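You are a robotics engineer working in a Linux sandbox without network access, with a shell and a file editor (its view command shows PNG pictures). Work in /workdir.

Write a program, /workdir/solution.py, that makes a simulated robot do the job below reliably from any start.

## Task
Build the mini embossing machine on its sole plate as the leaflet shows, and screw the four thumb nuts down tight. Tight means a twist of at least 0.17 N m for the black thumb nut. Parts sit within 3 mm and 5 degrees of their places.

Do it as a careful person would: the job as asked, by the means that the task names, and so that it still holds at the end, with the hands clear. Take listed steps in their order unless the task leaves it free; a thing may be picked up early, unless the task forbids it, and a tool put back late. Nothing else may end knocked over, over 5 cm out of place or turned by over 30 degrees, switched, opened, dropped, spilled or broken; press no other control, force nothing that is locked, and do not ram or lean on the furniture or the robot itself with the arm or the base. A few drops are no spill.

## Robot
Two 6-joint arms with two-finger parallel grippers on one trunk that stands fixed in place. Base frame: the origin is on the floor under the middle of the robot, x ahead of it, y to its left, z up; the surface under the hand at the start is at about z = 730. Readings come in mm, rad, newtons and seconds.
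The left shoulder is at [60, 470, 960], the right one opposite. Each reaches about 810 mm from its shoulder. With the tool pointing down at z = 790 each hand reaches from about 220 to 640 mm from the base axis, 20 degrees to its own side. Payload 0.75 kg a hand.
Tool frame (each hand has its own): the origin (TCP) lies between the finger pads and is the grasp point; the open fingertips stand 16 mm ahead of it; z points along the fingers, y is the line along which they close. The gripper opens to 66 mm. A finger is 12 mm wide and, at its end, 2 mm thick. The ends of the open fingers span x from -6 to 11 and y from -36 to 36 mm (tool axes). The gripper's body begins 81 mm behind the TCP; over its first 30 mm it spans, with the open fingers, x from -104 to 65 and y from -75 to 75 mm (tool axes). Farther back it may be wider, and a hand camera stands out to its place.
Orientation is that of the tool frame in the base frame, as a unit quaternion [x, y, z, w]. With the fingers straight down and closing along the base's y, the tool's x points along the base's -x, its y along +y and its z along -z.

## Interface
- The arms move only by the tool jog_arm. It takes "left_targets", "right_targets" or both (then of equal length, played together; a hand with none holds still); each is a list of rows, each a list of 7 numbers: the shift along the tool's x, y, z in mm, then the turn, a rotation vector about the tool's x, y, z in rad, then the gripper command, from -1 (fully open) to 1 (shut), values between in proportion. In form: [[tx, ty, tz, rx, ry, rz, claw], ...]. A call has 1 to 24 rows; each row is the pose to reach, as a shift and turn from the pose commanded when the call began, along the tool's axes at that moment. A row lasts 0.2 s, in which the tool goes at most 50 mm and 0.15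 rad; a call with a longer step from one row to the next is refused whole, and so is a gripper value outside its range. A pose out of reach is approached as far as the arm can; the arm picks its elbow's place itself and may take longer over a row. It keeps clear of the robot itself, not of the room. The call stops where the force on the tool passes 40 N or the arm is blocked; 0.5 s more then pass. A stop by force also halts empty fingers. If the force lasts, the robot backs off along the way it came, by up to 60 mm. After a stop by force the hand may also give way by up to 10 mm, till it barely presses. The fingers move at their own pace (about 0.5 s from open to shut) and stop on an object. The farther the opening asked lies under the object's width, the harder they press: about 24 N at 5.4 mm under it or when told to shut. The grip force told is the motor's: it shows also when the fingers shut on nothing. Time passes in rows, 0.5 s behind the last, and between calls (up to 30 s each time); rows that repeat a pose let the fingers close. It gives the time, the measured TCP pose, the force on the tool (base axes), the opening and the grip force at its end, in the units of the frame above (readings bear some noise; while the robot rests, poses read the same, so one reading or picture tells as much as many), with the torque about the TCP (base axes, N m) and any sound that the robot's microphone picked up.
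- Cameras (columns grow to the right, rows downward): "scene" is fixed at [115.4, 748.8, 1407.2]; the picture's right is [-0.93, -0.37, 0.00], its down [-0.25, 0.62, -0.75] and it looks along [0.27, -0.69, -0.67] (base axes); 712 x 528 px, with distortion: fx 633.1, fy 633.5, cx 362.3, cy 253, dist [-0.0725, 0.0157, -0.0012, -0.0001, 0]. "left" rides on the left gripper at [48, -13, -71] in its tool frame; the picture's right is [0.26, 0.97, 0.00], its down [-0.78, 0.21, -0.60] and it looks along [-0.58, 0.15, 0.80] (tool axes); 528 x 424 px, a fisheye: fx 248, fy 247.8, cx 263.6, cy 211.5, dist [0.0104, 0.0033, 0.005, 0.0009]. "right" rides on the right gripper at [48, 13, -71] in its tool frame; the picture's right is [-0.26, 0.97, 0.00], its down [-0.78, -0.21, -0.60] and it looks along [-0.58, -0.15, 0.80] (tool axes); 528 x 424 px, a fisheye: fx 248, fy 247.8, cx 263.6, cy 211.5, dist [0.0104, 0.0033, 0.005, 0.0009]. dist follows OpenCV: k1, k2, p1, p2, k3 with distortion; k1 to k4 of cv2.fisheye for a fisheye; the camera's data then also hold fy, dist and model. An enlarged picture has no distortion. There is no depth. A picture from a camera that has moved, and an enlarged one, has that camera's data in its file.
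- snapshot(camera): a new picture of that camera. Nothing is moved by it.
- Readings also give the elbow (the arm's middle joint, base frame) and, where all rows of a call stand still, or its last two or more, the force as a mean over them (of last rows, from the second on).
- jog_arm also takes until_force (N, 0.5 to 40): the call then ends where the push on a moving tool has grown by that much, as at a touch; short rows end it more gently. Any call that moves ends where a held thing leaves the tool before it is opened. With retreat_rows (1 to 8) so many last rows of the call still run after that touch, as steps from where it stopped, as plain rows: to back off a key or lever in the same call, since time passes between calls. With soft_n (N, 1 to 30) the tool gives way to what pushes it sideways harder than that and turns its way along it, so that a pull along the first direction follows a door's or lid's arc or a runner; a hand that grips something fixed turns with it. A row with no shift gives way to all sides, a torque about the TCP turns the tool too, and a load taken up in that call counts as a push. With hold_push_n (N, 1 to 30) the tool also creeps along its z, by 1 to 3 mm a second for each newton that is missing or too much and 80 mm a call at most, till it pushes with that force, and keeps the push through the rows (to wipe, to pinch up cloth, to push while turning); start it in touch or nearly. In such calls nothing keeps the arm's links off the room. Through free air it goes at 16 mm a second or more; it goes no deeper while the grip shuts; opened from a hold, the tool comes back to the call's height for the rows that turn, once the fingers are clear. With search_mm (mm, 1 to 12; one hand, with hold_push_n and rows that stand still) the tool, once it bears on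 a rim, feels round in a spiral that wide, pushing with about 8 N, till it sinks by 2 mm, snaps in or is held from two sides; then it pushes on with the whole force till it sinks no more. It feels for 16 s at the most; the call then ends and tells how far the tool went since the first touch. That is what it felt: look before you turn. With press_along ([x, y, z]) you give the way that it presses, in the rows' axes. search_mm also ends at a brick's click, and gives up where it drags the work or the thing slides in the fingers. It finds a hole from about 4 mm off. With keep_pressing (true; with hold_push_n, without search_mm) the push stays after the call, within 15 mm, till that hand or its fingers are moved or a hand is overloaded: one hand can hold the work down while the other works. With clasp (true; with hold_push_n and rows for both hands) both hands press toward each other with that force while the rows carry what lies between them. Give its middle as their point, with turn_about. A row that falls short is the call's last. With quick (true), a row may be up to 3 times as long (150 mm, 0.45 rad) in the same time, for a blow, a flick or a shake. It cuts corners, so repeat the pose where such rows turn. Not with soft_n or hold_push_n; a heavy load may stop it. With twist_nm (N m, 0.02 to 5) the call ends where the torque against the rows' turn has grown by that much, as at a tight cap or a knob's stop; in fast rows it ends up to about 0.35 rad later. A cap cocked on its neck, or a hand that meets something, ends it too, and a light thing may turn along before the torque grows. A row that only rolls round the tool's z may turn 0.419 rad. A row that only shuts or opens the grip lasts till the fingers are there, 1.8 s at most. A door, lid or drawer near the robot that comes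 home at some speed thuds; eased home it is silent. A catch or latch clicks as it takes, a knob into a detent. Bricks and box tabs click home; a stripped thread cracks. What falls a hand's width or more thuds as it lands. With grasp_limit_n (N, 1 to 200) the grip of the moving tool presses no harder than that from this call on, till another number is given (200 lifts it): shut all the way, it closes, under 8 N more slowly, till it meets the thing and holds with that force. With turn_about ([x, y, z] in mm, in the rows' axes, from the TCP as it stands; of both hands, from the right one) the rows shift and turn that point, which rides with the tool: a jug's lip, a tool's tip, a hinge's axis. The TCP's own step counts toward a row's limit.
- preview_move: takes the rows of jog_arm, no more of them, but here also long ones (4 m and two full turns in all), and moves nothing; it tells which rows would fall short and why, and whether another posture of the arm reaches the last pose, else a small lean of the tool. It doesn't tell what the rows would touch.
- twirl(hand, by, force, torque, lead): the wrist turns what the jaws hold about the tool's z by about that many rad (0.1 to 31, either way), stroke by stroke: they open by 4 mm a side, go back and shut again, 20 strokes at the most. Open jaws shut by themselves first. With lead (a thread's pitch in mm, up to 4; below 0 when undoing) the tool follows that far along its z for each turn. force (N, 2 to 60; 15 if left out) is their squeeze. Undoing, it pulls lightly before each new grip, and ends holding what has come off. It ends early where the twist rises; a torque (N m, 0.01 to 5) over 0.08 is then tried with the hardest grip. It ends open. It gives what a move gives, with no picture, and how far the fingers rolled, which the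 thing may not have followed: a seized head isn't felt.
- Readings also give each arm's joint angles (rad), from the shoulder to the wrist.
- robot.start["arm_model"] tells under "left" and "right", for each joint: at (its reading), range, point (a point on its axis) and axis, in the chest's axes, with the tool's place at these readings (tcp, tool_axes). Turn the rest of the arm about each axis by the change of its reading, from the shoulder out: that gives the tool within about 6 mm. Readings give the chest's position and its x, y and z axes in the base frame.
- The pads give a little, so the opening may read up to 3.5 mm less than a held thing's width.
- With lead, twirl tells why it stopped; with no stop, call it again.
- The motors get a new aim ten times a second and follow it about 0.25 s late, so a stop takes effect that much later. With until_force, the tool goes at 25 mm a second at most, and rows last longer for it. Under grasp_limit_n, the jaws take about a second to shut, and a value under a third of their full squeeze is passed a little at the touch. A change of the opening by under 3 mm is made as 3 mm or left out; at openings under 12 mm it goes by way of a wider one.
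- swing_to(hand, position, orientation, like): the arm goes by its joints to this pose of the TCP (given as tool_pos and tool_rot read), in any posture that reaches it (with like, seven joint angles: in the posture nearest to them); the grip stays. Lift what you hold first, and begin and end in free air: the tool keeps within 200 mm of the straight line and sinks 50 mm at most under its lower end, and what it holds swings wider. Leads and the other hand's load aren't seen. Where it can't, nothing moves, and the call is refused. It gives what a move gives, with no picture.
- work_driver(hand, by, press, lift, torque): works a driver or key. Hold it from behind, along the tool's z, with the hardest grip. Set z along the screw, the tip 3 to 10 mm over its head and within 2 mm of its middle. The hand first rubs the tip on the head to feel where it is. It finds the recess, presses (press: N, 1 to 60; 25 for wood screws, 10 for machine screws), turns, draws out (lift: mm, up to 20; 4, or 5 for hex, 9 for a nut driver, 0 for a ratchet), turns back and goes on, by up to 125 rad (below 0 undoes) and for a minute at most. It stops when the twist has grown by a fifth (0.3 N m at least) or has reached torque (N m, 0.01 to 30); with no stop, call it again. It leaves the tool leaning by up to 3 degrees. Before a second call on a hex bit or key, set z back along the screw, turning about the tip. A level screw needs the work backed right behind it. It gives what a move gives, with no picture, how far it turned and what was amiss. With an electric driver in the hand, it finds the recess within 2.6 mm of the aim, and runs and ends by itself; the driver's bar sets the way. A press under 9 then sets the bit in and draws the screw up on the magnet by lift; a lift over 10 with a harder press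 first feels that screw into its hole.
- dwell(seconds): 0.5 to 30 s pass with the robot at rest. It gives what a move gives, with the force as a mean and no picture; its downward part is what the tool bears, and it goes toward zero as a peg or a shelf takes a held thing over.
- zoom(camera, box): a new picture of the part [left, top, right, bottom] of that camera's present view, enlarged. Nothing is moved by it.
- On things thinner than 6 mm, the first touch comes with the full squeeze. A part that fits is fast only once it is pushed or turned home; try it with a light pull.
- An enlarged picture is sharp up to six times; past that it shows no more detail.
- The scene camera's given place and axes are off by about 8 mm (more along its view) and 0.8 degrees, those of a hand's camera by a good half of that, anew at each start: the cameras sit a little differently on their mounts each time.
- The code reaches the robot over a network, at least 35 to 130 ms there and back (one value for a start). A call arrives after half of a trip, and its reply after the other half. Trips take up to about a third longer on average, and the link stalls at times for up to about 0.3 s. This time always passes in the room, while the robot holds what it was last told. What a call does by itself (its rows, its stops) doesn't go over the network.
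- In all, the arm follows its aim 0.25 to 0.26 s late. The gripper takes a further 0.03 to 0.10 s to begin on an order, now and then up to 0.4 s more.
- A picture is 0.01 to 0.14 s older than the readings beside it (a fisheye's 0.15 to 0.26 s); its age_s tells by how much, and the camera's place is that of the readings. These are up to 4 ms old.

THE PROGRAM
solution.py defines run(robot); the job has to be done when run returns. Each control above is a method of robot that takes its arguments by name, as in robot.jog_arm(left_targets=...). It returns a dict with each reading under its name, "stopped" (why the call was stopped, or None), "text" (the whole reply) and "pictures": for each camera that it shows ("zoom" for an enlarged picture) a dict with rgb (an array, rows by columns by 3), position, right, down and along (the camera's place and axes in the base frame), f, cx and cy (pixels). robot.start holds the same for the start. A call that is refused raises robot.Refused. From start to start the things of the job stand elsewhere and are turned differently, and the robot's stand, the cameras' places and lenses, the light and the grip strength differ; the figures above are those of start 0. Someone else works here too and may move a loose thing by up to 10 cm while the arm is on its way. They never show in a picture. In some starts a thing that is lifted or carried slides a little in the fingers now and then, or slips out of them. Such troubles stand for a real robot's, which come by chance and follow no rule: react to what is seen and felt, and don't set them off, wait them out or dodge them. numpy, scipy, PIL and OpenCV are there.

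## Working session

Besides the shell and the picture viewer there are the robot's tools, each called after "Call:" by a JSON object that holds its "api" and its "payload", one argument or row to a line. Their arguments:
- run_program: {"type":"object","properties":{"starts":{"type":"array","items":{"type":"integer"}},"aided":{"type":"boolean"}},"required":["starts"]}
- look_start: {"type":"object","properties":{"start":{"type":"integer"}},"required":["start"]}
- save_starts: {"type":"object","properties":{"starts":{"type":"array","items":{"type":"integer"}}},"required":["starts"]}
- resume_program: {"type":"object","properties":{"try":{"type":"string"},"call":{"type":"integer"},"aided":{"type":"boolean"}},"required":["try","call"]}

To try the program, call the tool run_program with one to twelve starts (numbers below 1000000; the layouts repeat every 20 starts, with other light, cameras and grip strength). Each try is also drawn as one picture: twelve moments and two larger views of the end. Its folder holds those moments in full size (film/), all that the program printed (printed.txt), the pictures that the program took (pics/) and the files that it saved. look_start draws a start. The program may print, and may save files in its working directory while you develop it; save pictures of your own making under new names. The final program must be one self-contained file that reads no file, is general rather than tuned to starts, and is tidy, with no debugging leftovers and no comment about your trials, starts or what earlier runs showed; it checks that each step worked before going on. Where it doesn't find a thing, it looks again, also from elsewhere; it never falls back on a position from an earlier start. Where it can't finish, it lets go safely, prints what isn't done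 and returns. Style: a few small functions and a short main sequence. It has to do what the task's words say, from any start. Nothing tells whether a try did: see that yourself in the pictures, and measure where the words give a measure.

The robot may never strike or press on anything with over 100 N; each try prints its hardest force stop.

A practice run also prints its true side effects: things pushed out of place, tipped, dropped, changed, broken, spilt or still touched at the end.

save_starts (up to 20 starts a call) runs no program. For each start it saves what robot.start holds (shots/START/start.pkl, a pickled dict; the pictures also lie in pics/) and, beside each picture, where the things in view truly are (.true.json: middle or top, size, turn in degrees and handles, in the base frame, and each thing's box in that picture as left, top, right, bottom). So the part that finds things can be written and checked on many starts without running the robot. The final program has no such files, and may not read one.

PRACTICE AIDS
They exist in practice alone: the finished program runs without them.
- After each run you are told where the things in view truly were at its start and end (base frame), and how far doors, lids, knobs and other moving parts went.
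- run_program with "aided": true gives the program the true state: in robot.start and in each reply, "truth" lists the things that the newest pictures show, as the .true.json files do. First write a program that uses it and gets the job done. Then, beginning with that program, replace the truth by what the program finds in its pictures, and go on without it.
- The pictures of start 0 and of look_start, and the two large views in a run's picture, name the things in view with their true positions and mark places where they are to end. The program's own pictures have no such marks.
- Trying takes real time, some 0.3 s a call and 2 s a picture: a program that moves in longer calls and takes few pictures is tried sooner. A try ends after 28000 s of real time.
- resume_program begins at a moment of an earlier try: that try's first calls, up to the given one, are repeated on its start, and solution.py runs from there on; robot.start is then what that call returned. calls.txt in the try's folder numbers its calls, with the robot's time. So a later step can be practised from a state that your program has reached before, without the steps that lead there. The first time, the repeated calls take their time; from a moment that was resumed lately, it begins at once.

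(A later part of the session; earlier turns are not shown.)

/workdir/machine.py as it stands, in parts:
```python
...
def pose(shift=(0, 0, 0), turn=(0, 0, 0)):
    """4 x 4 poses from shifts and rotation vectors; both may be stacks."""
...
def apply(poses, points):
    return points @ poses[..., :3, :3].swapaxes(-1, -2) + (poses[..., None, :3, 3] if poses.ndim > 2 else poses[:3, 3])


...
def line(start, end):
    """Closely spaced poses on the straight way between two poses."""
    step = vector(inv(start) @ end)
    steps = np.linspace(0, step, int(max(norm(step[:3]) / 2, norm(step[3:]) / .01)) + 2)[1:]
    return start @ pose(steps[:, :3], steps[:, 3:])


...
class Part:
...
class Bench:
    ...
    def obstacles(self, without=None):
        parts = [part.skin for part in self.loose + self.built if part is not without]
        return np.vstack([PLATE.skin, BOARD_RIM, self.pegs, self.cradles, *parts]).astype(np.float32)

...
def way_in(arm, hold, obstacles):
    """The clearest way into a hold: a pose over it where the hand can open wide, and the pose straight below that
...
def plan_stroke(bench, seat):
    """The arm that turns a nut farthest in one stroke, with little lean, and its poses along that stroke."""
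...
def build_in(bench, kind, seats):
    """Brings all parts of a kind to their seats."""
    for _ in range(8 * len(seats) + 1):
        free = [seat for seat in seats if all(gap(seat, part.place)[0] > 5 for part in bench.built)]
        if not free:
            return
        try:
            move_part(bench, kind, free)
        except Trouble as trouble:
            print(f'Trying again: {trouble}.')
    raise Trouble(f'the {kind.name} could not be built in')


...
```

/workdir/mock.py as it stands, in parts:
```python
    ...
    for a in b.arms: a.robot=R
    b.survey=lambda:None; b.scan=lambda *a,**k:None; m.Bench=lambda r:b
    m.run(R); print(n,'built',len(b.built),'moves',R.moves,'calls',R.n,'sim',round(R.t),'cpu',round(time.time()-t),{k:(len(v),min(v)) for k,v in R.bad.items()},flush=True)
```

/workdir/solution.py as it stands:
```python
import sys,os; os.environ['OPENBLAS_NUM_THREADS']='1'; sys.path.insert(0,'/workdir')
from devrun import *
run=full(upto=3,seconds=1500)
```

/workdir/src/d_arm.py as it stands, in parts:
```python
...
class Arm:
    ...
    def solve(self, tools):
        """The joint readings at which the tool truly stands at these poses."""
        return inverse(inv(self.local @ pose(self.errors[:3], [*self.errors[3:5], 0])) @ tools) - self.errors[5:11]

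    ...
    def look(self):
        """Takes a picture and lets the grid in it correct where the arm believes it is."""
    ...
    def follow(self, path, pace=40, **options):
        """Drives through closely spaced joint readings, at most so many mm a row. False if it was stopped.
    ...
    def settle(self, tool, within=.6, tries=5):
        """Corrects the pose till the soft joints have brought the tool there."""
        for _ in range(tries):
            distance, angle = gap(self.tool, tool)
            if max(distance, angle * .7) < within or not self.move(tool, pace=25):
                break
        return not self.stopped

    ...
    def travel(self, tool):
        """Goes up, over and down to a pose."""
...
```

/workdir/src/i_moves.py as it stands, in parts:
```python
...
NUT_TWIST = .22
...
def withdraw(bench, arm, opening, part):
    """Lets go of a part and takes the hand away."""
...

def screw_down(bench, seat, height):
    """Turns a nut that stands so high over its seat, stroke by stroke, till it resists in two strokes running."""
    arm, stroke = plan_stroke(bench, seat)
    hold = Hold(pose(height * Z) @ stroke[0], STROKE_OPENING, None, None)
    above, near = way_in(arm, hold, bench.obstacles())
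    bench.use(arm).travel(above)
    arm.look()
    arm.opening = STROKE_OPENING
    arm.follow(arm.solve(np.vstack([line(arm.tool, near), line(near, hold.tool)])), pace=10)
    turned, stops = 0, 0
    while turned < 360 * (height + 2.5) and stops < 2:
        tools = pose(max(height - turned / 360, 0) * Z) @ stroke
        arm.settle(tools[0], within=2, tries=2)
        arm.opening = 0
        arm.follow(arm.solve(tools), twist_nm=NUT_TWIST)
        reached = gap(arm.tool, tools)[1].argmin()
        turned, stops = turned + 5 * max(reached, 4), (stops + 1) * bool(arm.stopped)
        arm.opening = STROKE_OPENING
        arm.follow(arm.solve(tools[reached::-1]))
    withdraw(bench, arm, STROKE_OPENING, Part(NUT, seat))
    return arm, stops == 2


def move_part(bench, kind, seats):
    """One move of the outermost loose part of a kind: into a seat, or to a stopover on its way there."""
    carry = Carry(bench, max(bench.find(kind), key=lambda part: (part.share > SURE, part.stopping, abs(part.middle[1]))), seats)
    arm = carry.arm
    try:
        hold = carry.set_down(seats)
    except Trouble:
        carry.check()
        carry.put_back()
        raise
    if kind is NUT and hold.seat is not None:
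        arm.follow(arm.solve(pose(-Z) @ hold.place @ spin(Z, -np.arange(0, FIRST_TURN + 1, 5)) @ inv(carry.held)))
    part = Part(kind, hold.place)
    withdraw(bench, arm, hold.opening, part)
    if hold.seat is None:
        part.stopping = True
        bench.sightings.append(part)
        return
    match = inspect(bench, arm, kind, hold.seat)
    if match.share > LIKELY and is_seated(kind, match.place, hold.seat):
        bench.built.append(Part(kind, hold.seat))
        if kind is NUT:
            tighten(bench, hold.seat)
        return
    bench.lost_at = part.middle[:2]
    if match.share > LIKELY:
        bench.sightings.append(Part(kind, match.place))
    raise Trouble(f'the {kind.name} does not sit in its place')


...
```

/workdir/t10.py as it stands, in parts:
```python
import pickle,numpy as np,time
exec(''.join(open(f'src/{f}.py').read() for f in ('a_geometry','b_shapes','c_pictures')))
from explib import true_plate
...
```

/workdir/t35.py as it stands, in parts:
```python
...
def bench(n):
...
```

```bash
cd /workdir; export OPENBLAS_NUM_THREADS=1; cat > sub.py <<'E'
def sub(f,a,b):
    f={'a':'a_geometry','b':'b_shapes','c':'c_pictures','d':'d_arm','e':'e_finding','f':'f_fitting','g':'g_bench','h':'h_planning','i':'i_moves','j':'j_main'}.get(f,f)
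    if '.' not in f: f=f'/workdir/src/{f}.py'
    s=open(f).read(); assert s.count(a)==1,(f,s.count(a),a); open(f,'w').write(s.replace(a,b,1))
E
python3 - <<'E'
from sub import sub
sub('i',"all(gap(seat, part.place)[0] > 5 for part in bench.built)","all(norm(apply(seat, kind.shape.middle) - part.middle) > 3 for part in bench.built)")
sub('mock.py',"m.Bench=lambda r:b\n    m.run(R);","m.Bench=lambda r:b\n    m.run(R); m.Bench=Bench;")
E
(timeout 550 python3 mock.py 0 10 4 2>&1 | tail -20) & (timeout 550 python3 mock.py 1 5 18 2>&1 | tail -20); wait
```

```text
0 built 15 moves 16 calls 328 sim 711 cpu 17 {}
10 built 15 moves 18 calls 362 sim 753 cpu 16 {'screw limit2': (3, -0.07)}
4 built 15 moves 20 calls 394 sim 840 cpu 21 {'screw limit2': (17, -0.24)}
1 built 15 moves 20 calls 393 sim 837 cpu 40 {'screw limit2': (3, -0.07)}
5 built 15 moves 18 calls 351 sim 730 cpu 17 {'screw limit2': (9, -0.2)}
18 built 15 moves 19 calls 378 sim 792 cpu 27 {}
```

```bash
cd /workdir; export OPENBLAS_NUM_THREADS=1; python3 - <<'E'
s=open('src/i_moves.py').read()
a=s.index('def screw_down'); b=s.index('def move_part')
s=s[:a]+'''def screw_down(bench, seat, height):
    """Turns a nut that stands so high over its seat, stroke by stroke, till it resists in two strokes running."""
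    arm, stroke = plan_stroke(bench, seat)
    middle = reached = len(stroke) // 2
    hold = Hold(pose(height * Z) @ stroke[middle], STROKE_OPENING, None, None)
    above, near = way_in(arm, hold, bench.obstacles())
    bench.use(arm).travel(above)
    arm.look()
    arm.opening = STROKE_OPENING
    arm.follow(arm.solve(np.vstack([line(arm.tool, near), line(near, hold.tool)])), pace=10)
    turned, stops = 0, 0
    while turned < 360 * (height + 2.5) and stops < 2:
        tools = pose(max(height - turned / 360, 0) * Z) @ stroke
        arm.opening = STROKE_OPENING
        arm.follow(arm.solve(tools[reached::-1]))
        arm.settle(tools[0], within=2, tries=2)
        arm.opening = 0
        arm.follow(arm.solve(tools), twist_nm=NUT_TWIST)
        reached = gap(arm.tool, tools)[1].argmin()
        turned, stops = turned + 5 * max(reached, 4), (stops + 1) * bool(arm.stopped)
    arm.opening = STROKE_OPENING
    arm.follow(arm.solve(tools[np.linspace(reached, middle, 22).astype(int)]))
    withdraw(bench, arm, STROKE_OPENING, Part(NUT, seat))
    return arm, stops == 2


'''+s[b:]
open('src/i_moves.py','w').write(s)
E
timeout 550 python3 mock.py 4 2>&1 | tail; sed -i 's/run=full.*/run=full(seconds=3000)/' solution.py
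```

```text
4 built 15 moves 20 calls 392 sim 823 cpu 22 {}
```

Call:
{"api": "run_program", "payload": {
  "starts": [0,10]
}}

```text
start 0: the program ran to its end; ended at 1866 s after 929 calls; force stops 0; side effects: none; picture: runs/021_start0/film.png
truly, at the start (base frame, mm): teal bearing block middle [291.0, 74.0, 757.0], turned -5.0 degrees; teal bearing block middle [495.0, -109.0, 757.0], turned 16.0 degrees; cream bearing block middle [515.0, 108.0, 768.0], turned -50.0 degrees; cream bearing block middle [379.0, 214.0, 768.0], turned 155.0 degrees; orange bearing block middle [530.0, 201.0, 759.0], turned -26.0 degrees; orange bearing block middle [409.0, 311.0, 759.0], turned -7.0 degrees; plain steel roller middle [506.0, -245.0, 769.0], turned -90.0 degrees; roller with crank middle [435.0, -261.0, 780.0], turned -90.0 degrees; cream feed bed middle [537.0, 308.0, 762.0], turned -135.0 degrees; cream feed bed middle [372.0, 404.0, 754.0], turned 86.0 degrees; teal machine hood middle [315.0, -170.0, 768.0], turned -90.0 degrees; black thumb nut middle [342.0, -401.0, 740.0], turned 149.0 degrees; black thumb nut middle [410.0, -397.0, 740.0], turned 100.0 degrees; black thumb nut middle [394.0, -214.0, 757.0], turned -91.0 degrees; black thumb nut middle [338.0, -349.0, 757.0], turned 78.0 degrees; sole plate middle [415.0, 5.0, 802.0], turned -90.0 degrees
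truly, at the end (base frame, mm): teal bearing block middle [416.0, 52.0, 767.0], turned 90.0 degrees; cream bearing block middle [414.0, -41.0, 798.0], turned -90.0 degrees; cream bearing block middle [415.0, 52.0, 798.0], turned 90.0 degrees; orange bearing block middle [414.0, -41.0, 831.0], turned -91.0 degrees; orange bearing block middle [415.0, 52.0, 831.0], turned -90.0 degrees; cream feed bed middle [456.0, 6.0, 772.0], turned -89.0 degrees; cream feed bed middle [374.0, 6.0, 772.0], turned 89.0 degrees; teal machine hood middle [414.0, 5.0, 855.0], turned 90.0 degrees; black thumb nut middle [387.0, -41.0, 859.0], turned -108.0 degrees; black thumb nut middle [443.0, -41.0, 859.0], turned -72.0 degrees; black thumb nut middle [443.0, 51.0, 860.0], turned -97.0 degrees; black thumb nut middle [387.0, 51.0, 859.0], turned -85.0 degrees; sole plate middle [415.0, 5.0, 802.0], turned -90.0 degrees; embossing machine board middle [390.0, 5.0, 764.0], turned -90.0 degrees; embossing machine leaflet middle [695.0, 7.0, 863.0], turned -89.0 degrees
Trying again: the plain roller does not sit in its place.
Trying again: the orange bearing block is not where it was seen.
EXC SystemExit('watchdog')
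real 3000 cpu 87

start 10: the program ran to its end; ended at 1517 s after 881 calls; force stops 0; side effects: mp nut is still touched; picture: runs/021_start10/film.png
truly, at the start (base frame, mm): teal bearing block middle [366.0, 287.0, 757.0], turned 107.0 degrees; teal bearing block middle [576.0, -117.0, 757.0], turned -90.0 degrees; cream bearing block middle [620.0, -2.0, 768.0], turned 159.0 degrees; cream bearing block middle [404.0, 398.0, 751.0], turned -98.0 degrees; orange bearing block middle [585.0, 195.0, 759.0], turned -90.0 degrees; orange bearing block middle [381.0, 227.0, 759.0], turned -129.0 degrees; plain steel roller middle [606.0, -245.0, 769.0], turned -90.0 degrees; roller with crank middle [535.0, -261.0, 780.0], turned -90.0 degrees; cream feed bed middle [634.0, 285.0, 762.0], turned 13.0 degrees; cream feed bed middle [481.0, 323.0, 762.0], turned 160.0 degrees; teal machine hood middle [415.0, -170.0, 768.0], turned -90.0 degrees; black thumb nut middle [485.0, -211.0, 757.0], turned 49.0 degrees; black thumb nut middle [546.0, -382.0, 740.0], turned -46.0 degrees; black thumb nut middle [483.0, -335.0, 757.0], turned 149.0 degrees; black thumb nut middle [597.0, -338.0, 757.0], turned -146.0 degrees; embossing machine board middle [490.0, 5.0, 764.0], turned -90.0 degrees
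truly, at the end (base frame, mm): teal bearing block middle [514.0, 51.0, 767.0], turned -90.0 degrees; teal bearing block middle [514.0, -42.0, 767.0], turned -90.0 degrees; cream bearing block middle [514.0, -41.0, 798.0], turned 90.0 degrees; cream bearing block middle [514.0, 51.0, 798.0], turned 90.0 degrees; orange bearing block middle [515.0, -41.0, 831.0], turned -90.0 degrees; orange bearing block middle [514.0, 51.0, 831.0], turned 90.0 degrees; plain steel roller middle [514.0, 5.0, 776.0], turned 90.0 degrees; roller with crank middle [515.0, -11.0, 802.0], turned -90.0 degrees; cream feed bed middle [555.0, 5.0, 772.0], turned -90.0 degrees; cream feed bed middle [474.0, 5.0, 772.0], turned 90.0 degrees; teal machine hood middle [514.0, 4.0, 855.0], turned 90.0 degrees; black thumb nut middle [485.0, -211.0, 757.0], turned 49.0 degrees; black thumb nut middle [486.0, -41.0, 859.0], turned -84.0 degrees; black thumb nut middle [486.0, 51.0, 865.0], turned 105.0 degrees; black thumb nut middle [542.0, -41.0, 859.0], turned -158.0 degrees; sole plate middle [514.0, 5.0, 802.0], turned -90.0 degrees
Trying again: the roller with crank is not held in a way that gets it to its seat.
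EXC SystemExit('watchdog')
real 3000 cpu 68
```

View /workdir/runs/021_start0/film.png

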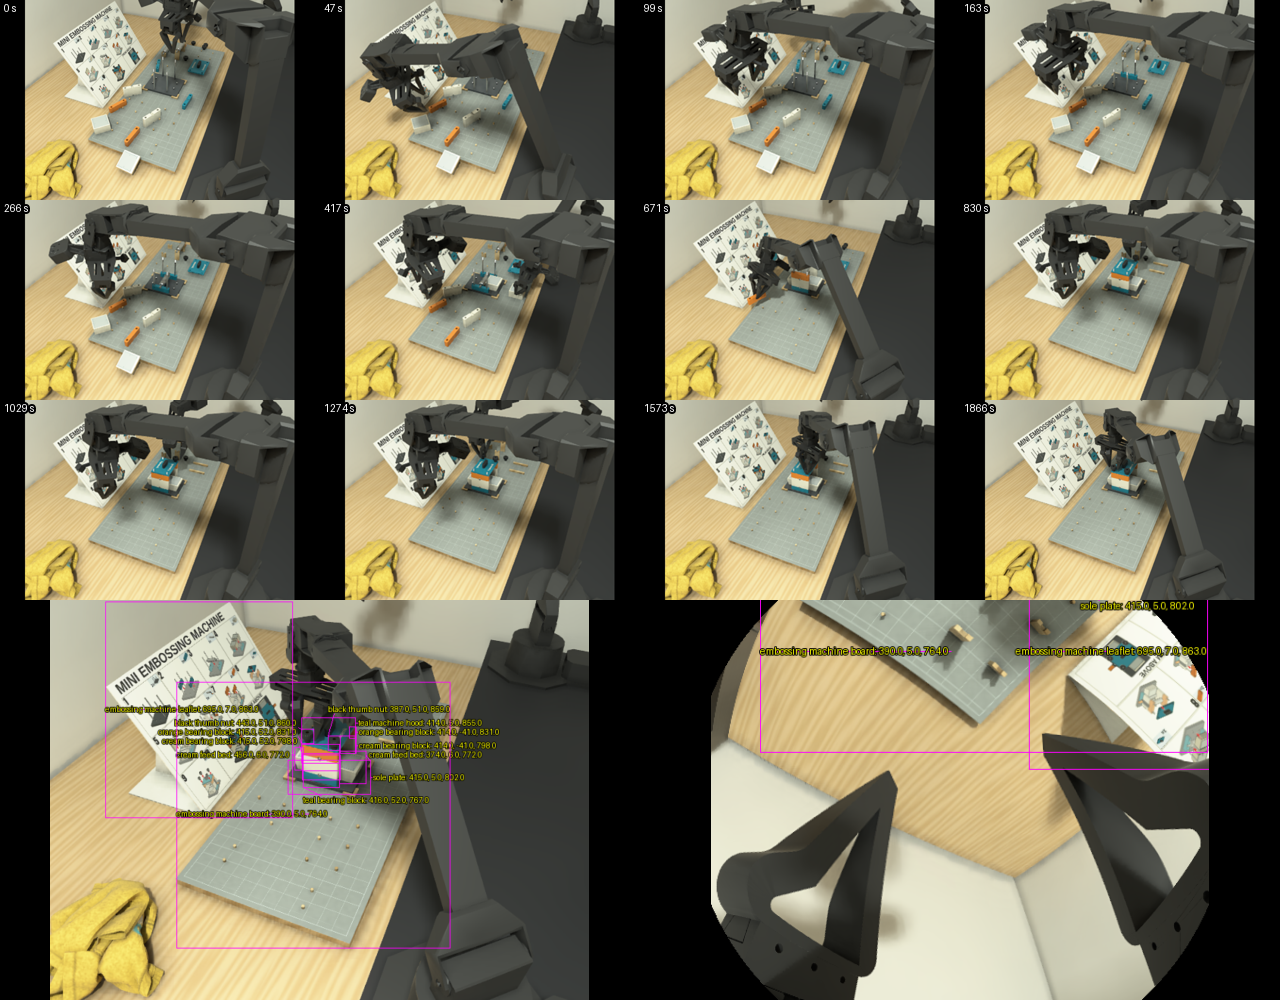

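```bash
cd /workdir; grep -v '   jog\|checkpoint\|scan' runs/021_start0/log.txt | cut -c1-150 | head -150
```

```text
[124 t=111] SURVEY 15 []
[124 t=111] PICK teal bearing block [  81. -113.   10.] share 0.89 tilt 0 ('right', 'lean', 0, 'w', 14.0, 'open', 32.0, 'cost', 1.9, 'seat')
[128 t=120]  confirm [-0.6  1.3  0.3 -0.   0.1  0.1] share 0.94
[138 t=133]  held [-0.1  0.1  0.3 -0.9  0.3 -0.9] share 0.86
[138 t=133] PUT (array([  0., -46.,  16.]), 'lean', 1, 'seat')
[142 t=138]  held [-0.1  0.4  0.3  1.2 -0.1  0.3] share 0.86
[153 t=153]  lower True [-0.1 -0.5  0. ]
[158 t=159]  inspect [-0.4 -0.5  0.8 -0.6 -0.1  0.3] share 0.90
[158 t=159] PICK teal bearing block [-122.   68.   10.] share 0.88 tilt 0 ('left', 'lean', 0, 'w', 14.0, 'open', 32.0, 'cost', 1.6, 'seat')
[163 t=167]  confirm [-0.7 -1.4 -0.  -0.   0.   0.1] share 0.90
[172 t=179]  held [0.6 0.9 0.5 0.9 0.2 0.5] share 0.86
[172 t=179] PUT (array([ 0., 46., 16.]), 'lean', 1, 'seat')
[176 t=184]  held [-0.1 -0.3  0.3 -0.5 -0.2 -0.2] share 0.82
[187 t=198]  lower True [-0.4  0.7 -2.8]
[192 t=202]  inspect [-0.8  1.2  0.4  0.7 -0.1 -0.1] share 0.91
[192 t=202] PICK plain roller [  92. -251.   22.] share 0.80 tilt 0 ('right', 'lean', 15, 'w', 22.0, 'open', 40.0, 'cost', 2.1, 'seat')
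[197 t=212]  confirm [-0.8  0.2  0.2  0.  -0.   0.2] share 0.85
[202 t=219]  held [ 0.7  1.6  1.8  0.3  0.6 -0.4] share 0.76
[202 t=219] PUT (array([ 0.,  0., 30.]), 'lean', 15, 'seat')
[206 t=222]  held [-0.1 -0.2 -1.3 -3.   0.6  0.3] share 0.69
[219 t=243]  lower True [0.2 1.1 0.6]
[229 t=258]  inspect [ 0.3  2.   3.3  1.6 -0.4  0.8] share 0.87
[229 t=258] SAY Trying again: the plain roller does not sit in its place.
[229 t=258] PICK plain roller [ 0.  2. 33.] share 1.00 tilt 2 ('left', 'lean', 13, 'w', 22.0, 'open', 32.0, 'cost', 2.9, 'seat')
[234 t=270]  confirm [-0.6 -2.5 -0.  -0.  -0.  -0.3] share 0.72
[243 t=282]  held [-0.1  0.9 -4.5 -7.9  0.5 -0.7] share 0.76
[243 t=282] PUT (array([ 0.,  0., 30.]), 'lean', 50, 'seat')
[248 t=290]  held [-0.2  1.1 -0.8 -1.2  0.2  0.3] share 0.74
[259 t=304]  lower True [ 0.5 -0.2  1.3]
[268 t=314]  inspect [-2.2 -0.2  1.  -2.  -0.8 -2. ] share 0.73
[268 t=314] PICK feed bed [-42. 399.   7.] share 0.88 tilt 19 ('left', 'lean', 24, 'w', 58.0, 'open', 66.0, 'cost', 3.2, 'seat')
[272 t=321]  confirm [ 1.4  1.1 -0.4  0.  -0.   0. ] share 0.77
[279 t=330]  held [-2.6  0.5  0.1  0.1  0.5  0.2] share 0.80
[279 t=330] PUT (array([-40.,   0.,  10.]), 'lean', 14, 'seat')
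[285 t=344]  held [-0.4 -0.3  0.1 -0.4  0.6 -0. ] share 0.80
[299 t=366]  lower True [ 1.1 -0.8 -0.5]
[304 t=369]  inspect [ 1.4  0.9  0.3  0.  -0.3 -0.4] share 0.83
[304 t=369] PICK feed bed [123. 303.  16.] share 0.88 tilt 0 ('left', 'lean', 7, 'w', 56.0, 'open', 66.0, 'cost', 13.4, 'stop')
[308 t=376]  confirm [-0.3 -0.7 -0.4 -0.   0.   0. ] share 0.68
[314 t=384]  held [ 0.8  0.1 -0.5  0.5 -0.6 -0. ] share 0.75
[314 t=384] PUT (array([-145.,    0.,    0.]), 'lean', 7, 'stop')
[318 t=390]  held [-0.2 -0.   0.1  0.1  0.4 -0. ] share 0.84
[325 t=398]  lower True [ 0.1 -0.7  0.8]
[328 t=402] PICK feed bed [-145.    0.   15.] share 1.00 tilt 0 ('right', 'lean', 15, 'w', 56.0, 'open', 66.0, 'cost', 8.6, 'seat')
[333 t=411]  confirm [ 0.4  0.1  0.1  0.  -0.   0.1] share 0.87
[343 t=423]  held [0.5 0.3 0.5 0.5 0.2 0.3] share 0.85
[343 t=423] PUT (array([-145.,  -50.,    0.]), 'lean', 15, 'stop')
[348 t=434]  held [ 0.1  0.1  0.   0.  -0.2 -0.1] share 0.87
[355 t=441]  lower True [1.1 0.3 1.2]
[358 t=445] PICK feed bed [-145.  -50.   15.] share 1.00 tilt 0 ('right', 'lean', 15, 'w', 56.0, 'open', 66.0, 'cost', 8.5, 'seat')
[362 t=449]  confirm [ 1.  -0.4  0.2  0.  -0.   0.1] share 0.89
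[369 t=459]  held [ 0.7  0.6  0.2  0.2 -0.4  0.2] share 0.86
[369 t=459] PUT (array([40.,  0., 18.]), 'lean', 15, 'seat')
[373 t=463]  held [ 0.   0.1 -0.1  0.2 -0.1  0. ] share 0.83
[384 t=477]  lower True [ 0.7 -0.8 -1.4]
[389 t=481]  inspect [ 1.3 -0.7 -0.1  0.1 -0.2  1. ] share 0.89
[389 t=481] PICK cream bearing block [-34. 208.  21.] share 0.84 tilt 0 ('left', 'lean', 8, 'w', 14.0, 'open', 32.0, 'cost', 0.8, 'seat')
[394 t=489]  confirm [ 0.5  1.2  0.5 -0.   0.   0.3] share 0.80
[399 t=496]  held [ 0.4 -0.7  0.2 -0.5 -0.6  0.6] share 0.76
[399 t=496] PUT (array([ 0., 46., 30.]), 'lean', 7, 'seat')
[403 t=500]  held [-0.7  0.4 -0.3  0.6  0.8 -0.3] share 0.72
[414 t=514]  lower True [ 0.8 -0.2  0.6]
[419 t=519]  inspect [ 0.5  0.3  0.8  0.9  0.1 -0.2] share 0.73
[419 t=519] PICK cream bearing block [ 98. 104.  21.] share 0.74 tilt 0 ('left', 'lean', 23, 'w', 14.0, 'open', 32.0, 'cost', 2.3, 'seat')
[423 t=523]  confirm [-0.6 -3.9 -1.1 -0.3 -0.8 -0.2] share 0.70
[430 t=533]  held [-0.3 -0.5 -0.2 -0.1  0.3  0.3] share 0.68
[430 t=533] PUT (array([  0., -46.,  72.]), 'lean', 23, 'seat')
[434 t=536]  held [-0.1  0.   0.  -0.3  0.3 -0. ] share 0.74
[440 t=544]  lower True [ 0.3 -0.4  3.6]
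[445 t=548]  inspect [ 0.9 -0.2 -1.9 -0.5 -0.7  0.3] share 0.75
[445 t=548] PICK roller with crank [  21. -266.   34.] share 0.91 tilt 0 ('right', 'lean', 8, 'w', 22.0, 'open', 40.0, 'cost', 0.8, 'seat')
[450 t=555]  confirm [-1.  -0.5  0.1  0.   0.  -0.1] share 0.86
[459 t=566]  held [0.7 0.8 1.8 3.  0.6 0.7] share 0.80
[459 t=566] PUT (array([ 0.,  0., 72.]), 'lean', 5, 'seat')
[463 t=570]  held [ 0.  -0.1  0.1 -0.4  0.1 -0. ] share 0.75
[474 t=587]  lower True [-0.5 -0.3  1.1]
[479 t=592]  inspect [-0.  -0.1  1.4  0.6  0.4  0.1] share 0.82
[479 t=592] PICK orange bearing block [ -5. 307.  12.] share 0.92 tilt 0 ('left', 'lean', 7, 'w', 14.0, 'open', 32.0, 'cost', 1.3, 'seat')
[484 t=599]  confirm [ 0.1 -0.7  2.5  0.1  1.5  0.2] share 0.83
[492 t=608]  held [ 0.4  0.8 -0.8  1.   0.1  0. ] share 0.87
[492 t=608] PUT (array([ 0., 46., 78.]), 'lean', 7, 'seat')
[496 t=613]  held [ 0.8  0.  -1.1 -0.1 -2.8 -0.4] share 0.84
[504 t=623]  lower True [ 0.2 -0.2  0.7]
[512 t=630]  inspect [-0.4 -0.2  1.5 -0.2  0.2  0.1] share 0.90
[512 t=630] PICK orange bearing block [116. 196.  13.] share 0.90 tilt 1 ('left', 'lean', 23, 'w', 14.0, 'open', 32.0, 'cost', 2.7, 'seat')
[517 t=640] SAY Trying again: the orange bearing block is not where it was seen.
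[522 t=647] PICK orange bearing block [115. 196.  12.] share 0.74 tilt 0 ('left', 'lean', 22, 'w', 14.0, 'open', 32.0, 'cost', 2.6, 'seat')
[527 t=658]  confirm [-0.2  0.8  0.4 -0.1 -0.   0.2] share 0.86
[537 t=670]  held [-0.1  0.7  1.   1.   2.8  0.5] share 0.86
[537 t=670] PUT (array([  0., -46.,  84.]), 'lean', 20, 'seat')
[541 t=675]  held [-0.2 -0.1  0.4  0.   1.3  0.1] share 0.81
[547 t=682]  lower True [-0.7 -0.1 -4.9]
[552 t=686]  inspect [ 1.3  0.8  1.3  0.6 -0.8 -1. ] share 0.90
[552 t=686] PICK hood [ -99. -174.   20.] share 0.92 tilt 0 ('right', 'lean', 7, 'w', 12.0, 'open', 30.0, 'cost', 1.1, 'seat')
[558 t=698]  confirm [0.7 0.3 0.4 0.1 0.4 0. ] share 0.97
[564 t=706]  held [ 0.5 -0.4 -0.1 -0.1  0.1  0.3] share 0.93
[564 t=706] PUT (array([ 0.,  0., 96.]), 'lean', 8, 'seat')
[569 t=714]  held [ 0.1  0.1 -0.  -0.1 -0.1 -0. ] share 0.92
[575 t=722]  lower True [ 0.3 -0.8  0.5]
[580 t=727]  inspect [-0.5 -0.9 -0.6 -0.2  0.4 -0.1] share 0.96
[580 t=727] PICK thumb nut [ -72. -406.   -6.] share 0.82 tilt 0 ('right', 'lean', 7, 'w', 23.0, 'open', 41.0, 'cost', 0.9, 'seat')
[584 t=734]  confirm [0.3 1.  0.  0.  0.  7. ] share 0.76
[594 t=746]  held [ 0.6  0.1 -0.5 -0.8 -0.9 -0.7] share 0.75
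[594 t=746] PUT (array([-28., -46., 109.]), 'lean', 8, 'seat')
[598 t=750]  held [-0.  -0.  -0.1  0.   0.1 -0.2] share 0.71
[607 t=765]  lower True [-1.1  0.9  0.7]
[616 t=776]  inspect [1.  1.5 5.5 1.8 0.1 0.4] share 0.81
[616 t=776] STROKE right 205 lean 0
[675 t=1040]  screwed (True,)
[677 t=1040]  inspect [ 0.4  0.6  0.8 -0.9 -0.3  2.9] share 0.75
[677 t=1040] PICK thumb nut [  -4. -402.   -6.] share 0.85 tilt 0 ('right', 'lean', 7, 'w', 23.0, 'open', 41.0, 'cost', 0.9, 'seat')
[681 t=1046]  confirm [ 1.  -1.1 -0.  -0.   0.  -4.8] share 0.85
[687 t=1053]  held [ 0.3  0.4 -0.3 -0.1  0.3 -0.3] share 0.78
[687 t=1053] PUT (array([ 28., -46., 109.]), 'lean', 8, 'seat')
[692 t=1062]  held [ 0.   0.  -0.1  0.1 -0.   0.2] share 0.80
[694 t=1065]  lower True [-0.2  0.3 -1.3]
[700 t=1074]  inspect [ 0.6  0.2  5.7  0.6  0.1 -5.4] share 0.78
[700 t=1074] STROKE right 205 lean 0
[760 t=1342]  screwed (True,)
[762 t=1342]  inspect [ 1.   0.   0.6  2.1 -0.1 -3. ] share 0.81
[762 t=1342] PICK thumb nut [ -76. -354.   11.] share 0.80 tilt 0 ('right', 'lean', 15, 'w', 23.0, 'open', 41.0, 'cost', 1.5, 'seat')
[766 t=1346]  confirm [-0.7  1.   0.   0.  -0.  -2.3] share 0.76
[772 t=1354]  held [-0.3 -0.4  0.1  0.1 -0.7 -0.4] share 0.79
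[772 t=1354] PUT (array([-28.,  46., 109.]), 'lean', 16, 'seat')
[777 t=1363]  held [ 0.  -0.   0.  -0.   0.2 -0.3] share 0.86
[782 t=1368]  lower True [-0.1  0.1 -0.1]
[788 t=1378]  inspect [ 0.2 -0.1  5.5 -0.9 -0.6 -1.8] share 0.78
[788 t=1378] STROKE left 205 lean 0
[851 t=1627]  screwed (True,)
[853 t=1627]  inspect [ 0.4  1.5  1.1  1.6 -0.5 -8.9] share 0.67
[853 t=1627] PICK thumb nut [ -20. -219.   11.] share 0.77 tilt 0 ('right', 'lean', 30, 'w', 23.0, 'open', 41.0, 'cost', 2.6, 'seat')
[858 t=1634]  confirm [-0.3  0.3  0.2 -0.   0.  -7.5] share 0.73
[865 t=1643]  held [-0.1  0.4  0.5 -0.   0.2 -0.4] share 0.85
[865 t=1643] PUT (array([ 28.,  46., 109.]), 'lean', 30, 'seat')
[869 t=1649]  held [-0.   0.1 -0.   0.1 -0.1 -0.3] share 0.91
[876 t=1656]  lower True [-0.2 -0.4  0.7]
[882 t=1666]  inspect [-0.1 -0.3  5.6  0.3  0.  -0.3] share 0.85
[882 t=1666] STROKE left 205 lean 0
Traceback (most recent call last):
  File "/workdir/devrun.py", line 10, in run
    try: f(robot)
         ~^^^^^^^
  File "/workdir/devrun.py", line 73, in f
    m.run(robot); print('sim',round(robot.t))
    ~~~~~^^^^^^^
  File "/workdir/machine.py", line 1437, in run
    build_in(bench, kind, seats)
    ~~~~~~~~^^^^^^^^^^^^^^^^^^^^
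  File "/workdir/machine.py", line 1426, in build_in
    move_part(bench, kind, free)
```

```bash
cd /workdir; awk '/STROKE/{c++} c==1' runs/021_start0/log.txt | sed -n '1,62p' | cut -c1-200 | awk 'NR<12 || NR>42'; echo; grep -v '   jog\|checkpoint\|scan' runs/021_start10/log.txt | cut -c1-150 | grep -v 'held\|confirm' | head -75; cat runs/021_start0/calls.txt | sed -n '620,626p' | cut -c1-200
```

```text
[616 t=776] STROKE right 205 lean 0
[617 t=779]    jog r 5 tip [-28.9 -45.3 173.2] lean 0 w 65.8 F [15.5 20.   2.3] M [-0.25  0.3   0.  ] 
[619 t=782]    jog r 10 tip [-27.5 -44.9 127.3] lean 1 w 37.8 F [2.3 4.3 5.6] M [-0.3   0.19 -0.05] 
[620 t=787]    jog r 22 tip [-28.8 -45.8 121.4] lean 0 w 37.8 F [10.8 13.9  1.2] M [-0.37  0.14 -0.03] 
[621 t=788]    jog r 2 tip [-28.8 -45.8 121.6] lean 0 w 37.8 F [ 0.   0.4 -5.6] M [ 0.28 -0.16 -0.05] 
[622 t=789]    jog r 2 tip [-28.8 -45.7 122.2] lean 0 w 37.8 F [ 3.4  3.7 -5.6] M [ 0.34 -0.17 -0.02] 
[623 t=794]    jog r 23 tip [-28.3 -46.  122.5] lean 0 w 23.0 F [ 5.5  9.1 -3.7] M [ 0.21 -0.21  0.05] 
[624 t=799]    jog r 20 tip [-27.9 -45.9 122.2] lean 0 w 23.0 F [14.3 18.1  0.3] M [-0.28  0.42  0.04] 
[625 t=804]    jog r 23 tip [-27.5 -48.  123.4] lean 0 w 38.1 F [ -9.2 -11.7  -0.5] M [ 0.07 -0.12 -0.02] 
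[626 t=809]    jog r 20 tip [-28.  -46.8 123.8] lean 0 w 38.1 F [6.6 7.8 0.2] M [-0.01 -0.01 -0.05] 
[627 t=815]    jog r 23 tip [-28.6 -45.6 123.6] lean 0 w 22.7 F [ 5.7 11.  -2.6] M [ 0.16 -0.07  0.07] 
[659 t=976]    jog r 23 tip [-27.4 -46.4 121.4] lean 0 w 37.4 F [-11.4 -15.6  -1.4] M [ 0.16 -0.09 -0.06] 
[660 t=981]    jog r 20 tip [-28.4 -46.7 118. ] lean 0 w 37.4 F [ 2.8  2.7 -2.8] M [ 0.15 -0.04 -0.05] 
[661 t=988]    jog r 23 tip [-29.2 -45.4 117.8] lean 0 w 22.6 F [ 0.1  1.  -9.8] M [ 0.42 -0.37  0.05] 
[662 t=993]    jog r 20 tip [-27.8 -44.9 117.2] lean 0 w 22.6 F [15.8 21.4 -2.3] M [-0.31  0.3   0.05] 
[663 t=998]    jog r 23 tip [-28.1 -47.9 120.4] lean 0 w 38.6 F [ -8.3 -10.5  -0.4] M [ 0.07 -0.08 -0.07] 
[664 t=1003]    jog r 20 tip [-29.  -46.9 118.3] lean 0 w 38.6 F [10.7 14.3  1.6] M [-0.33  0.24 -0.05] 
[665 t=1010]    jog r 23 tip [-29.8 -45.5 118.1] lean 0 w 22.6 F [ 3.6  6.7 -7. ] M [ 0.18 -0.24  0.06] 
[666 t=1016]    jog r 20 tip [-28.5 -46.  118.2] lean 0 w 23.0 F [ 4.6  5.4 -6.7] M [ 0.31 -0.37  0.2 ] 
[667 t=1021]    jog r 23 tip [-28.1 -47.1 120.6] lean 0 w 38.1 F [-7.4 -8.6  0.4] M [-0.1   0.01 -0.03] 
[668 t=1026]    jog r 20 tip [-28.8 -46.8 118.2] lean 0 w 38.1 F [10.2 14.2  2.2] M [-0.35  0.2  -0.05] 
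[669 t=1028]    jog r 23 tip [-28.3 -47.5 118.2] lean 0 w 22.4 F [7.9 9.9 6.9] M [-0.42  0.23 -0.1 ] stopped in row 4 (right hand): the torque grew by the amount asked; the commanded pose is now the m
[670 t=1029]    jog r 3 tip [-27.7 -45.7 117.8] lean 0 w 38.4 F [1.7 0.5 3.1] M [-0.25  0.27 -0.04] 
[671 t=1031]    jog r 23 tip [-27.8 -45.8 117.7] lean 0 w 22.6 F [ 6.5 11.2  5.9] M [-0.41  0.22 -0.06] stopped in row 5 (right hand): the torque grew by the amount asked; the commanded pose is now th
[672 t=1036]    jog r 19 tip [-28.3 -46.8 112.5] lean 1 w 37.6 F [ 9.9 13.2 -0.6] M [-0.19  0.25  0.01] 
[673 t=1037]    jog r 1 tip [-28.3 -46.8 112.6] lean 1 w 37.6 F [10.2 12.4 -0.9] M [-0.19  0.22  0.06] 
[674 t=1039]    jog r 6 tip [-29.4 -48.  158.5] lean 1 w 37.6 F [ 1.4  1.5 -5.9] M [ 0.36 -0.2   0.03] 
[675 t=1040]    jog r 1 tip [-29.6 -48.  161. ] lean 1 w 65.6 F [-2.7 -3.3 -7.4] M [ 0.26 -0.23  0.02] 
[675 t=1040]  screwed (True,)
[677 t=1040]  inspect [ 0.4  0.6  0.8 -0.9 -0.3  2.9] share 0.75
[677 t=1040] [checkpoint : call 677, t=1040]

[113 t=108] SURVEY 15 ['teal b 0.93 d4 tilt 0/0', 'thumb  0.77 d5 tilt 0/0']
[113 t=108] PICK teal bearing block [-149.  283.   10.] share 0.91 tilt 1 ('left', 'lean', 22, 'w', 14.0, 'open', 32.0, 'cost', 2.3, 'seat')
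[124 t=124] PUT (array([ 0., 46., 16.]), 'lean', 22, 'seat')
[140 t=155]  lower False [ 5.6 -3.3 92.3]
[142 t=156] PUT (array([ 0., 46., 22.]), 'lean', 22, 'seat')
[159 t=179]  lower True [ 0.5 -0.1  0.3]
[164 t=184]  inspect [ 0.7 -0.2  0.2  0.4 -0.5  0.5] share 0.88
[164 t=184] PICK teal bearing block [  65. -120.   10.] share 0.93 tilt 0 ('right', 'lean', 23, 'w', 14.0, 'open', 32.0, 'cost', 12.7, 'stop')
[179 t=205] PUT (array([-145.,  -50.,    0.]), 'lean', 22, 'stop')
[190 t=218]  lower True [0.4 0.4 0.9]
[193 t=223] PICK teal bearing block [-145.  -50.   10.] share 1.00 tilt 0 ('right', 'lean', 23, 'w', 14.0, 'open', 32.0, 'cost', 2.4, 'seat')
[206 t=242] PUT (array([  0., -46.,  16.]), 'lean', 22, 'seat')
[221 t=259]  lower True [ 0.1 -0.2 -0.5]
[226 t=264]  inspect [ 0.  -1.1  0.1 -0.4 -0.4 -0.1] share 0.86
[226 t=264] PICK plain roller [  91. -250.   22.] share 0.90 tilt 0 ('right', 'lean', 10, 'w', 22.0, 'open', 40.0, 'cost', 3.6, 'seat')
[241 t=288] PUT (array([ 0.,  0., 30.]), 'lean', 50, 'seat')
[255 t=307]  lower True [1.1 1.6 0. ]
[260 t=312]  inspect [ 0.2 -0.1 -1.6 -0.1 -1.  -0.3] share 0.85
[260 t=312] PICK feed bed [-34. 318.  15.] share 0.79 tilt 0 ('left', 'lean', 15, 'w', 58.0, 'open', 66.0, 'cost', 2.4, 'seat')
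[273 t=329] PUT (array([-40.,   0.,  10.]), 'lean', 15, 'seat')
[289 t=349]  lower True [-0.4 -0.8  0.8]
[294 t=354]  inspect [ 0.6  0.1  0.1 -0.  -0.4 -0.9] share 0.86
[294 t=354] PICK feed bed [119. 280.  15.] share 0.86 tilt 0 ('left', 'lean', 37, 'w', 56.0, 'open', 66.0, 'cost', 10.8, 'seat')
[307 t=371] PUT (array([-145.,    0.,    0.]), 'lean', 37, 'stop')
[311 t=377] PUT (array([40.,  0., 18.]), 'lean', 42, 'seat')
[316 t=388] PUT (array([40.,  0., 16.]), 'lean', 51, 'seat')
[332 t=406]  lower True [ 0.5 -1.1  1.3]
[337 t=411]  inspect [ 0.6  1.  -0.2  0.2 -0.2  0.4] share 0.88
[337 t=411] PICK cream bearing block [-110.  393.    5.] share 0.85 tilt 0 ('left', 'lean', 15, 'w', 14.0, 'open', 32.0, 'cost', 1.4, 'seat')
[349 t=426] PUT (array([ 0., 46., 72.]), 'lean', 15, 'seat')
[361 t=444]  lower True [ 0.3 -0.6  0.3]
[366 t=449]  inspect [-0.2  0.1 -1.1 -0.5  0.3  0. ] share 0.81
[366 t=449] PICK cream bearing block [103.  -7.  21.] share 0.89 tilt 0 ('right', 'lean', 45, 'w', 14.0, 'open', 24.0, 'cost', 6.2, 'seat')
[381 t=469] PUT (array([  0., -46.,  30.]), 'lean', 45, 'seat')
[398 t=493]  lower True [-0.1 -0.4  1.6]
[403 t=498]  inspect [1.  0.3 0.6 0.1 0.5 1.3] share 0.79
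[403 t=498] PICK roller with crank [  21. -267.   34.] share 0.92 tilt 0 ('right', 'lean', 25, 'w', 22.0, 'open', 40.0, 'cost', 2.0, 'seat')
[415 t=512] PUT None
[421 t=521]  lower True [ 0.2 -0.7  0. ]
[424 t=526] PICK roller with crank [  20. -266.   34.] share 1.00 tilt 0 ('right', 'lean', 25, 'w', 22.0, 'open', 40.0, 'cost', 2.0, 'seat')
[435 t=537] PUT (array([ 0.,  0., 72.]), 'lean', 24, 'seat')
[447 t=551]  lower True [1.4 0.5 2.3]
[455 t=558]  inspect [ 1.5 -1.3 -0.8 -0.1 -0.4  0.8] share 0.77
[455 t=558] PICK orange bearing block [-134.  223.   12.] share 0.94 tilt 0 ('left', 'lean', 15, 'w', 14.0, 'open', 32.0, 'cost', 1.8, 'seat')
[467 t=575] PUT (array([ 0., 46., 72.]), 'lean', 15, 'seat')
[479 t=591]  lower True [-0.  -0.4  1.4]
[484 t=596]  inspect [ 0.4 -0.9  0.4 -2.5 -0.8 -0.1] share 0.94
[484 t=596] PICK orange bearing block [ 70. 190.  12.] share 0.95 tilt 0 ('left', 'lean', 45, 'w', 14.0, 'open', 32.0, 'cost', 4.2, 'seat')
[498 t=612] PUT (array([  0., -46.,  72.]), 'lean', 44, 'seat')
[511 t=631]  lower True [ 0.5 -0.2 -0.6]
[516 t=636]  inspect [-0.  -1.2  0.4 -3.  -0.9  0.2] share 0.83
[516 t=636] PICK hood [ -97. -174.   19.] share 0.90 tilt 1 ('right', 'lean', 29, 'w', 12.0, 'open', 30.0, 'cost', 2.5, 'seat')
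[532 t=659] PUT (array([ 0.,  0., 96.]), 'lean', 30, 'seat')
[537 t=667] PUT (array([ 0.,  0., 96.]), 'lean', 33, 'seat')
[548 t=677]  lower True [-0.3 -0.7  3.1]
[553 t=682]  inspect [ 0.1  1.  -1.2  0.5  0.3  0.3] share 0.95
[553 t=682] PICK thumb nut [  32. -388.   -6.] share 0.77 tilt 0 ('right', 'lean', 15, 'w', 23.0, 'open', 41.0, 'cost', 1.3, 'seat')
[566 t=700] PUT (array([-28., -46., 109.]), 'lean', 15, 'seat')
[578 t=717]  lower False [ 1.9 -0.1  4.7]
[580 t=718] PUT (array([-28., -46., 109.]), 'lean', 15, 'seat')
[590 t=731]  lower True [ 1.8 -1.1  1.7]
[596 t=740]  inspect [-0.2 -0.2  5.6 -0.2 -0.1  0.7] share 0.74
[596 t=740] STROKE right 140 lean 22
[680 t=1033]  screwed (True,)
[685 t=1037]  inspect [-0.3 -0.7  1.2  0.3 -0.3  4.3] share 0.60
[685 t=1037] PICK thumb nut [  84. -344.   11.] share 0.77 tilt 0 ('right', 'lean', 30, 'w', 23.0, 'open', 41.0, 'cost', 2.5, 'seat')
[695 t=1051] PUT (array([ 28., -46., 109.]), 'lean', 30, 'seat')
[706 t=1062]  lower True [0.7 0.1 1.2]
[712 t=1072]  inspect [ 0.1 -0.1  5.5  0.4 -0.1 -2.1] share 0.81
[712 t=1072] STROKE right 110 lean 37
[788 t=1373]  screwed (True,)
[794 t=1379]  inspect [ 1.   0.2  4.5 -1.  -0.4  0.2] share 0.26
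[794 t=1379] STROKE right 110 lean 37
[807 t=1408]  screwed (True,)
[813 t=1414]  inspect [-0.6 -0.1  2.4 -0.1 -0.3  7.9] share 0.74
620 786.8 s jog_arm
621 787.8 s jog_arm
622 788.8 s jog_arm
623 794.4 s jog_arm
624 798.9 s jog_arm
625 804.3 s jog_arm
626 808.9 s jog_arm
```

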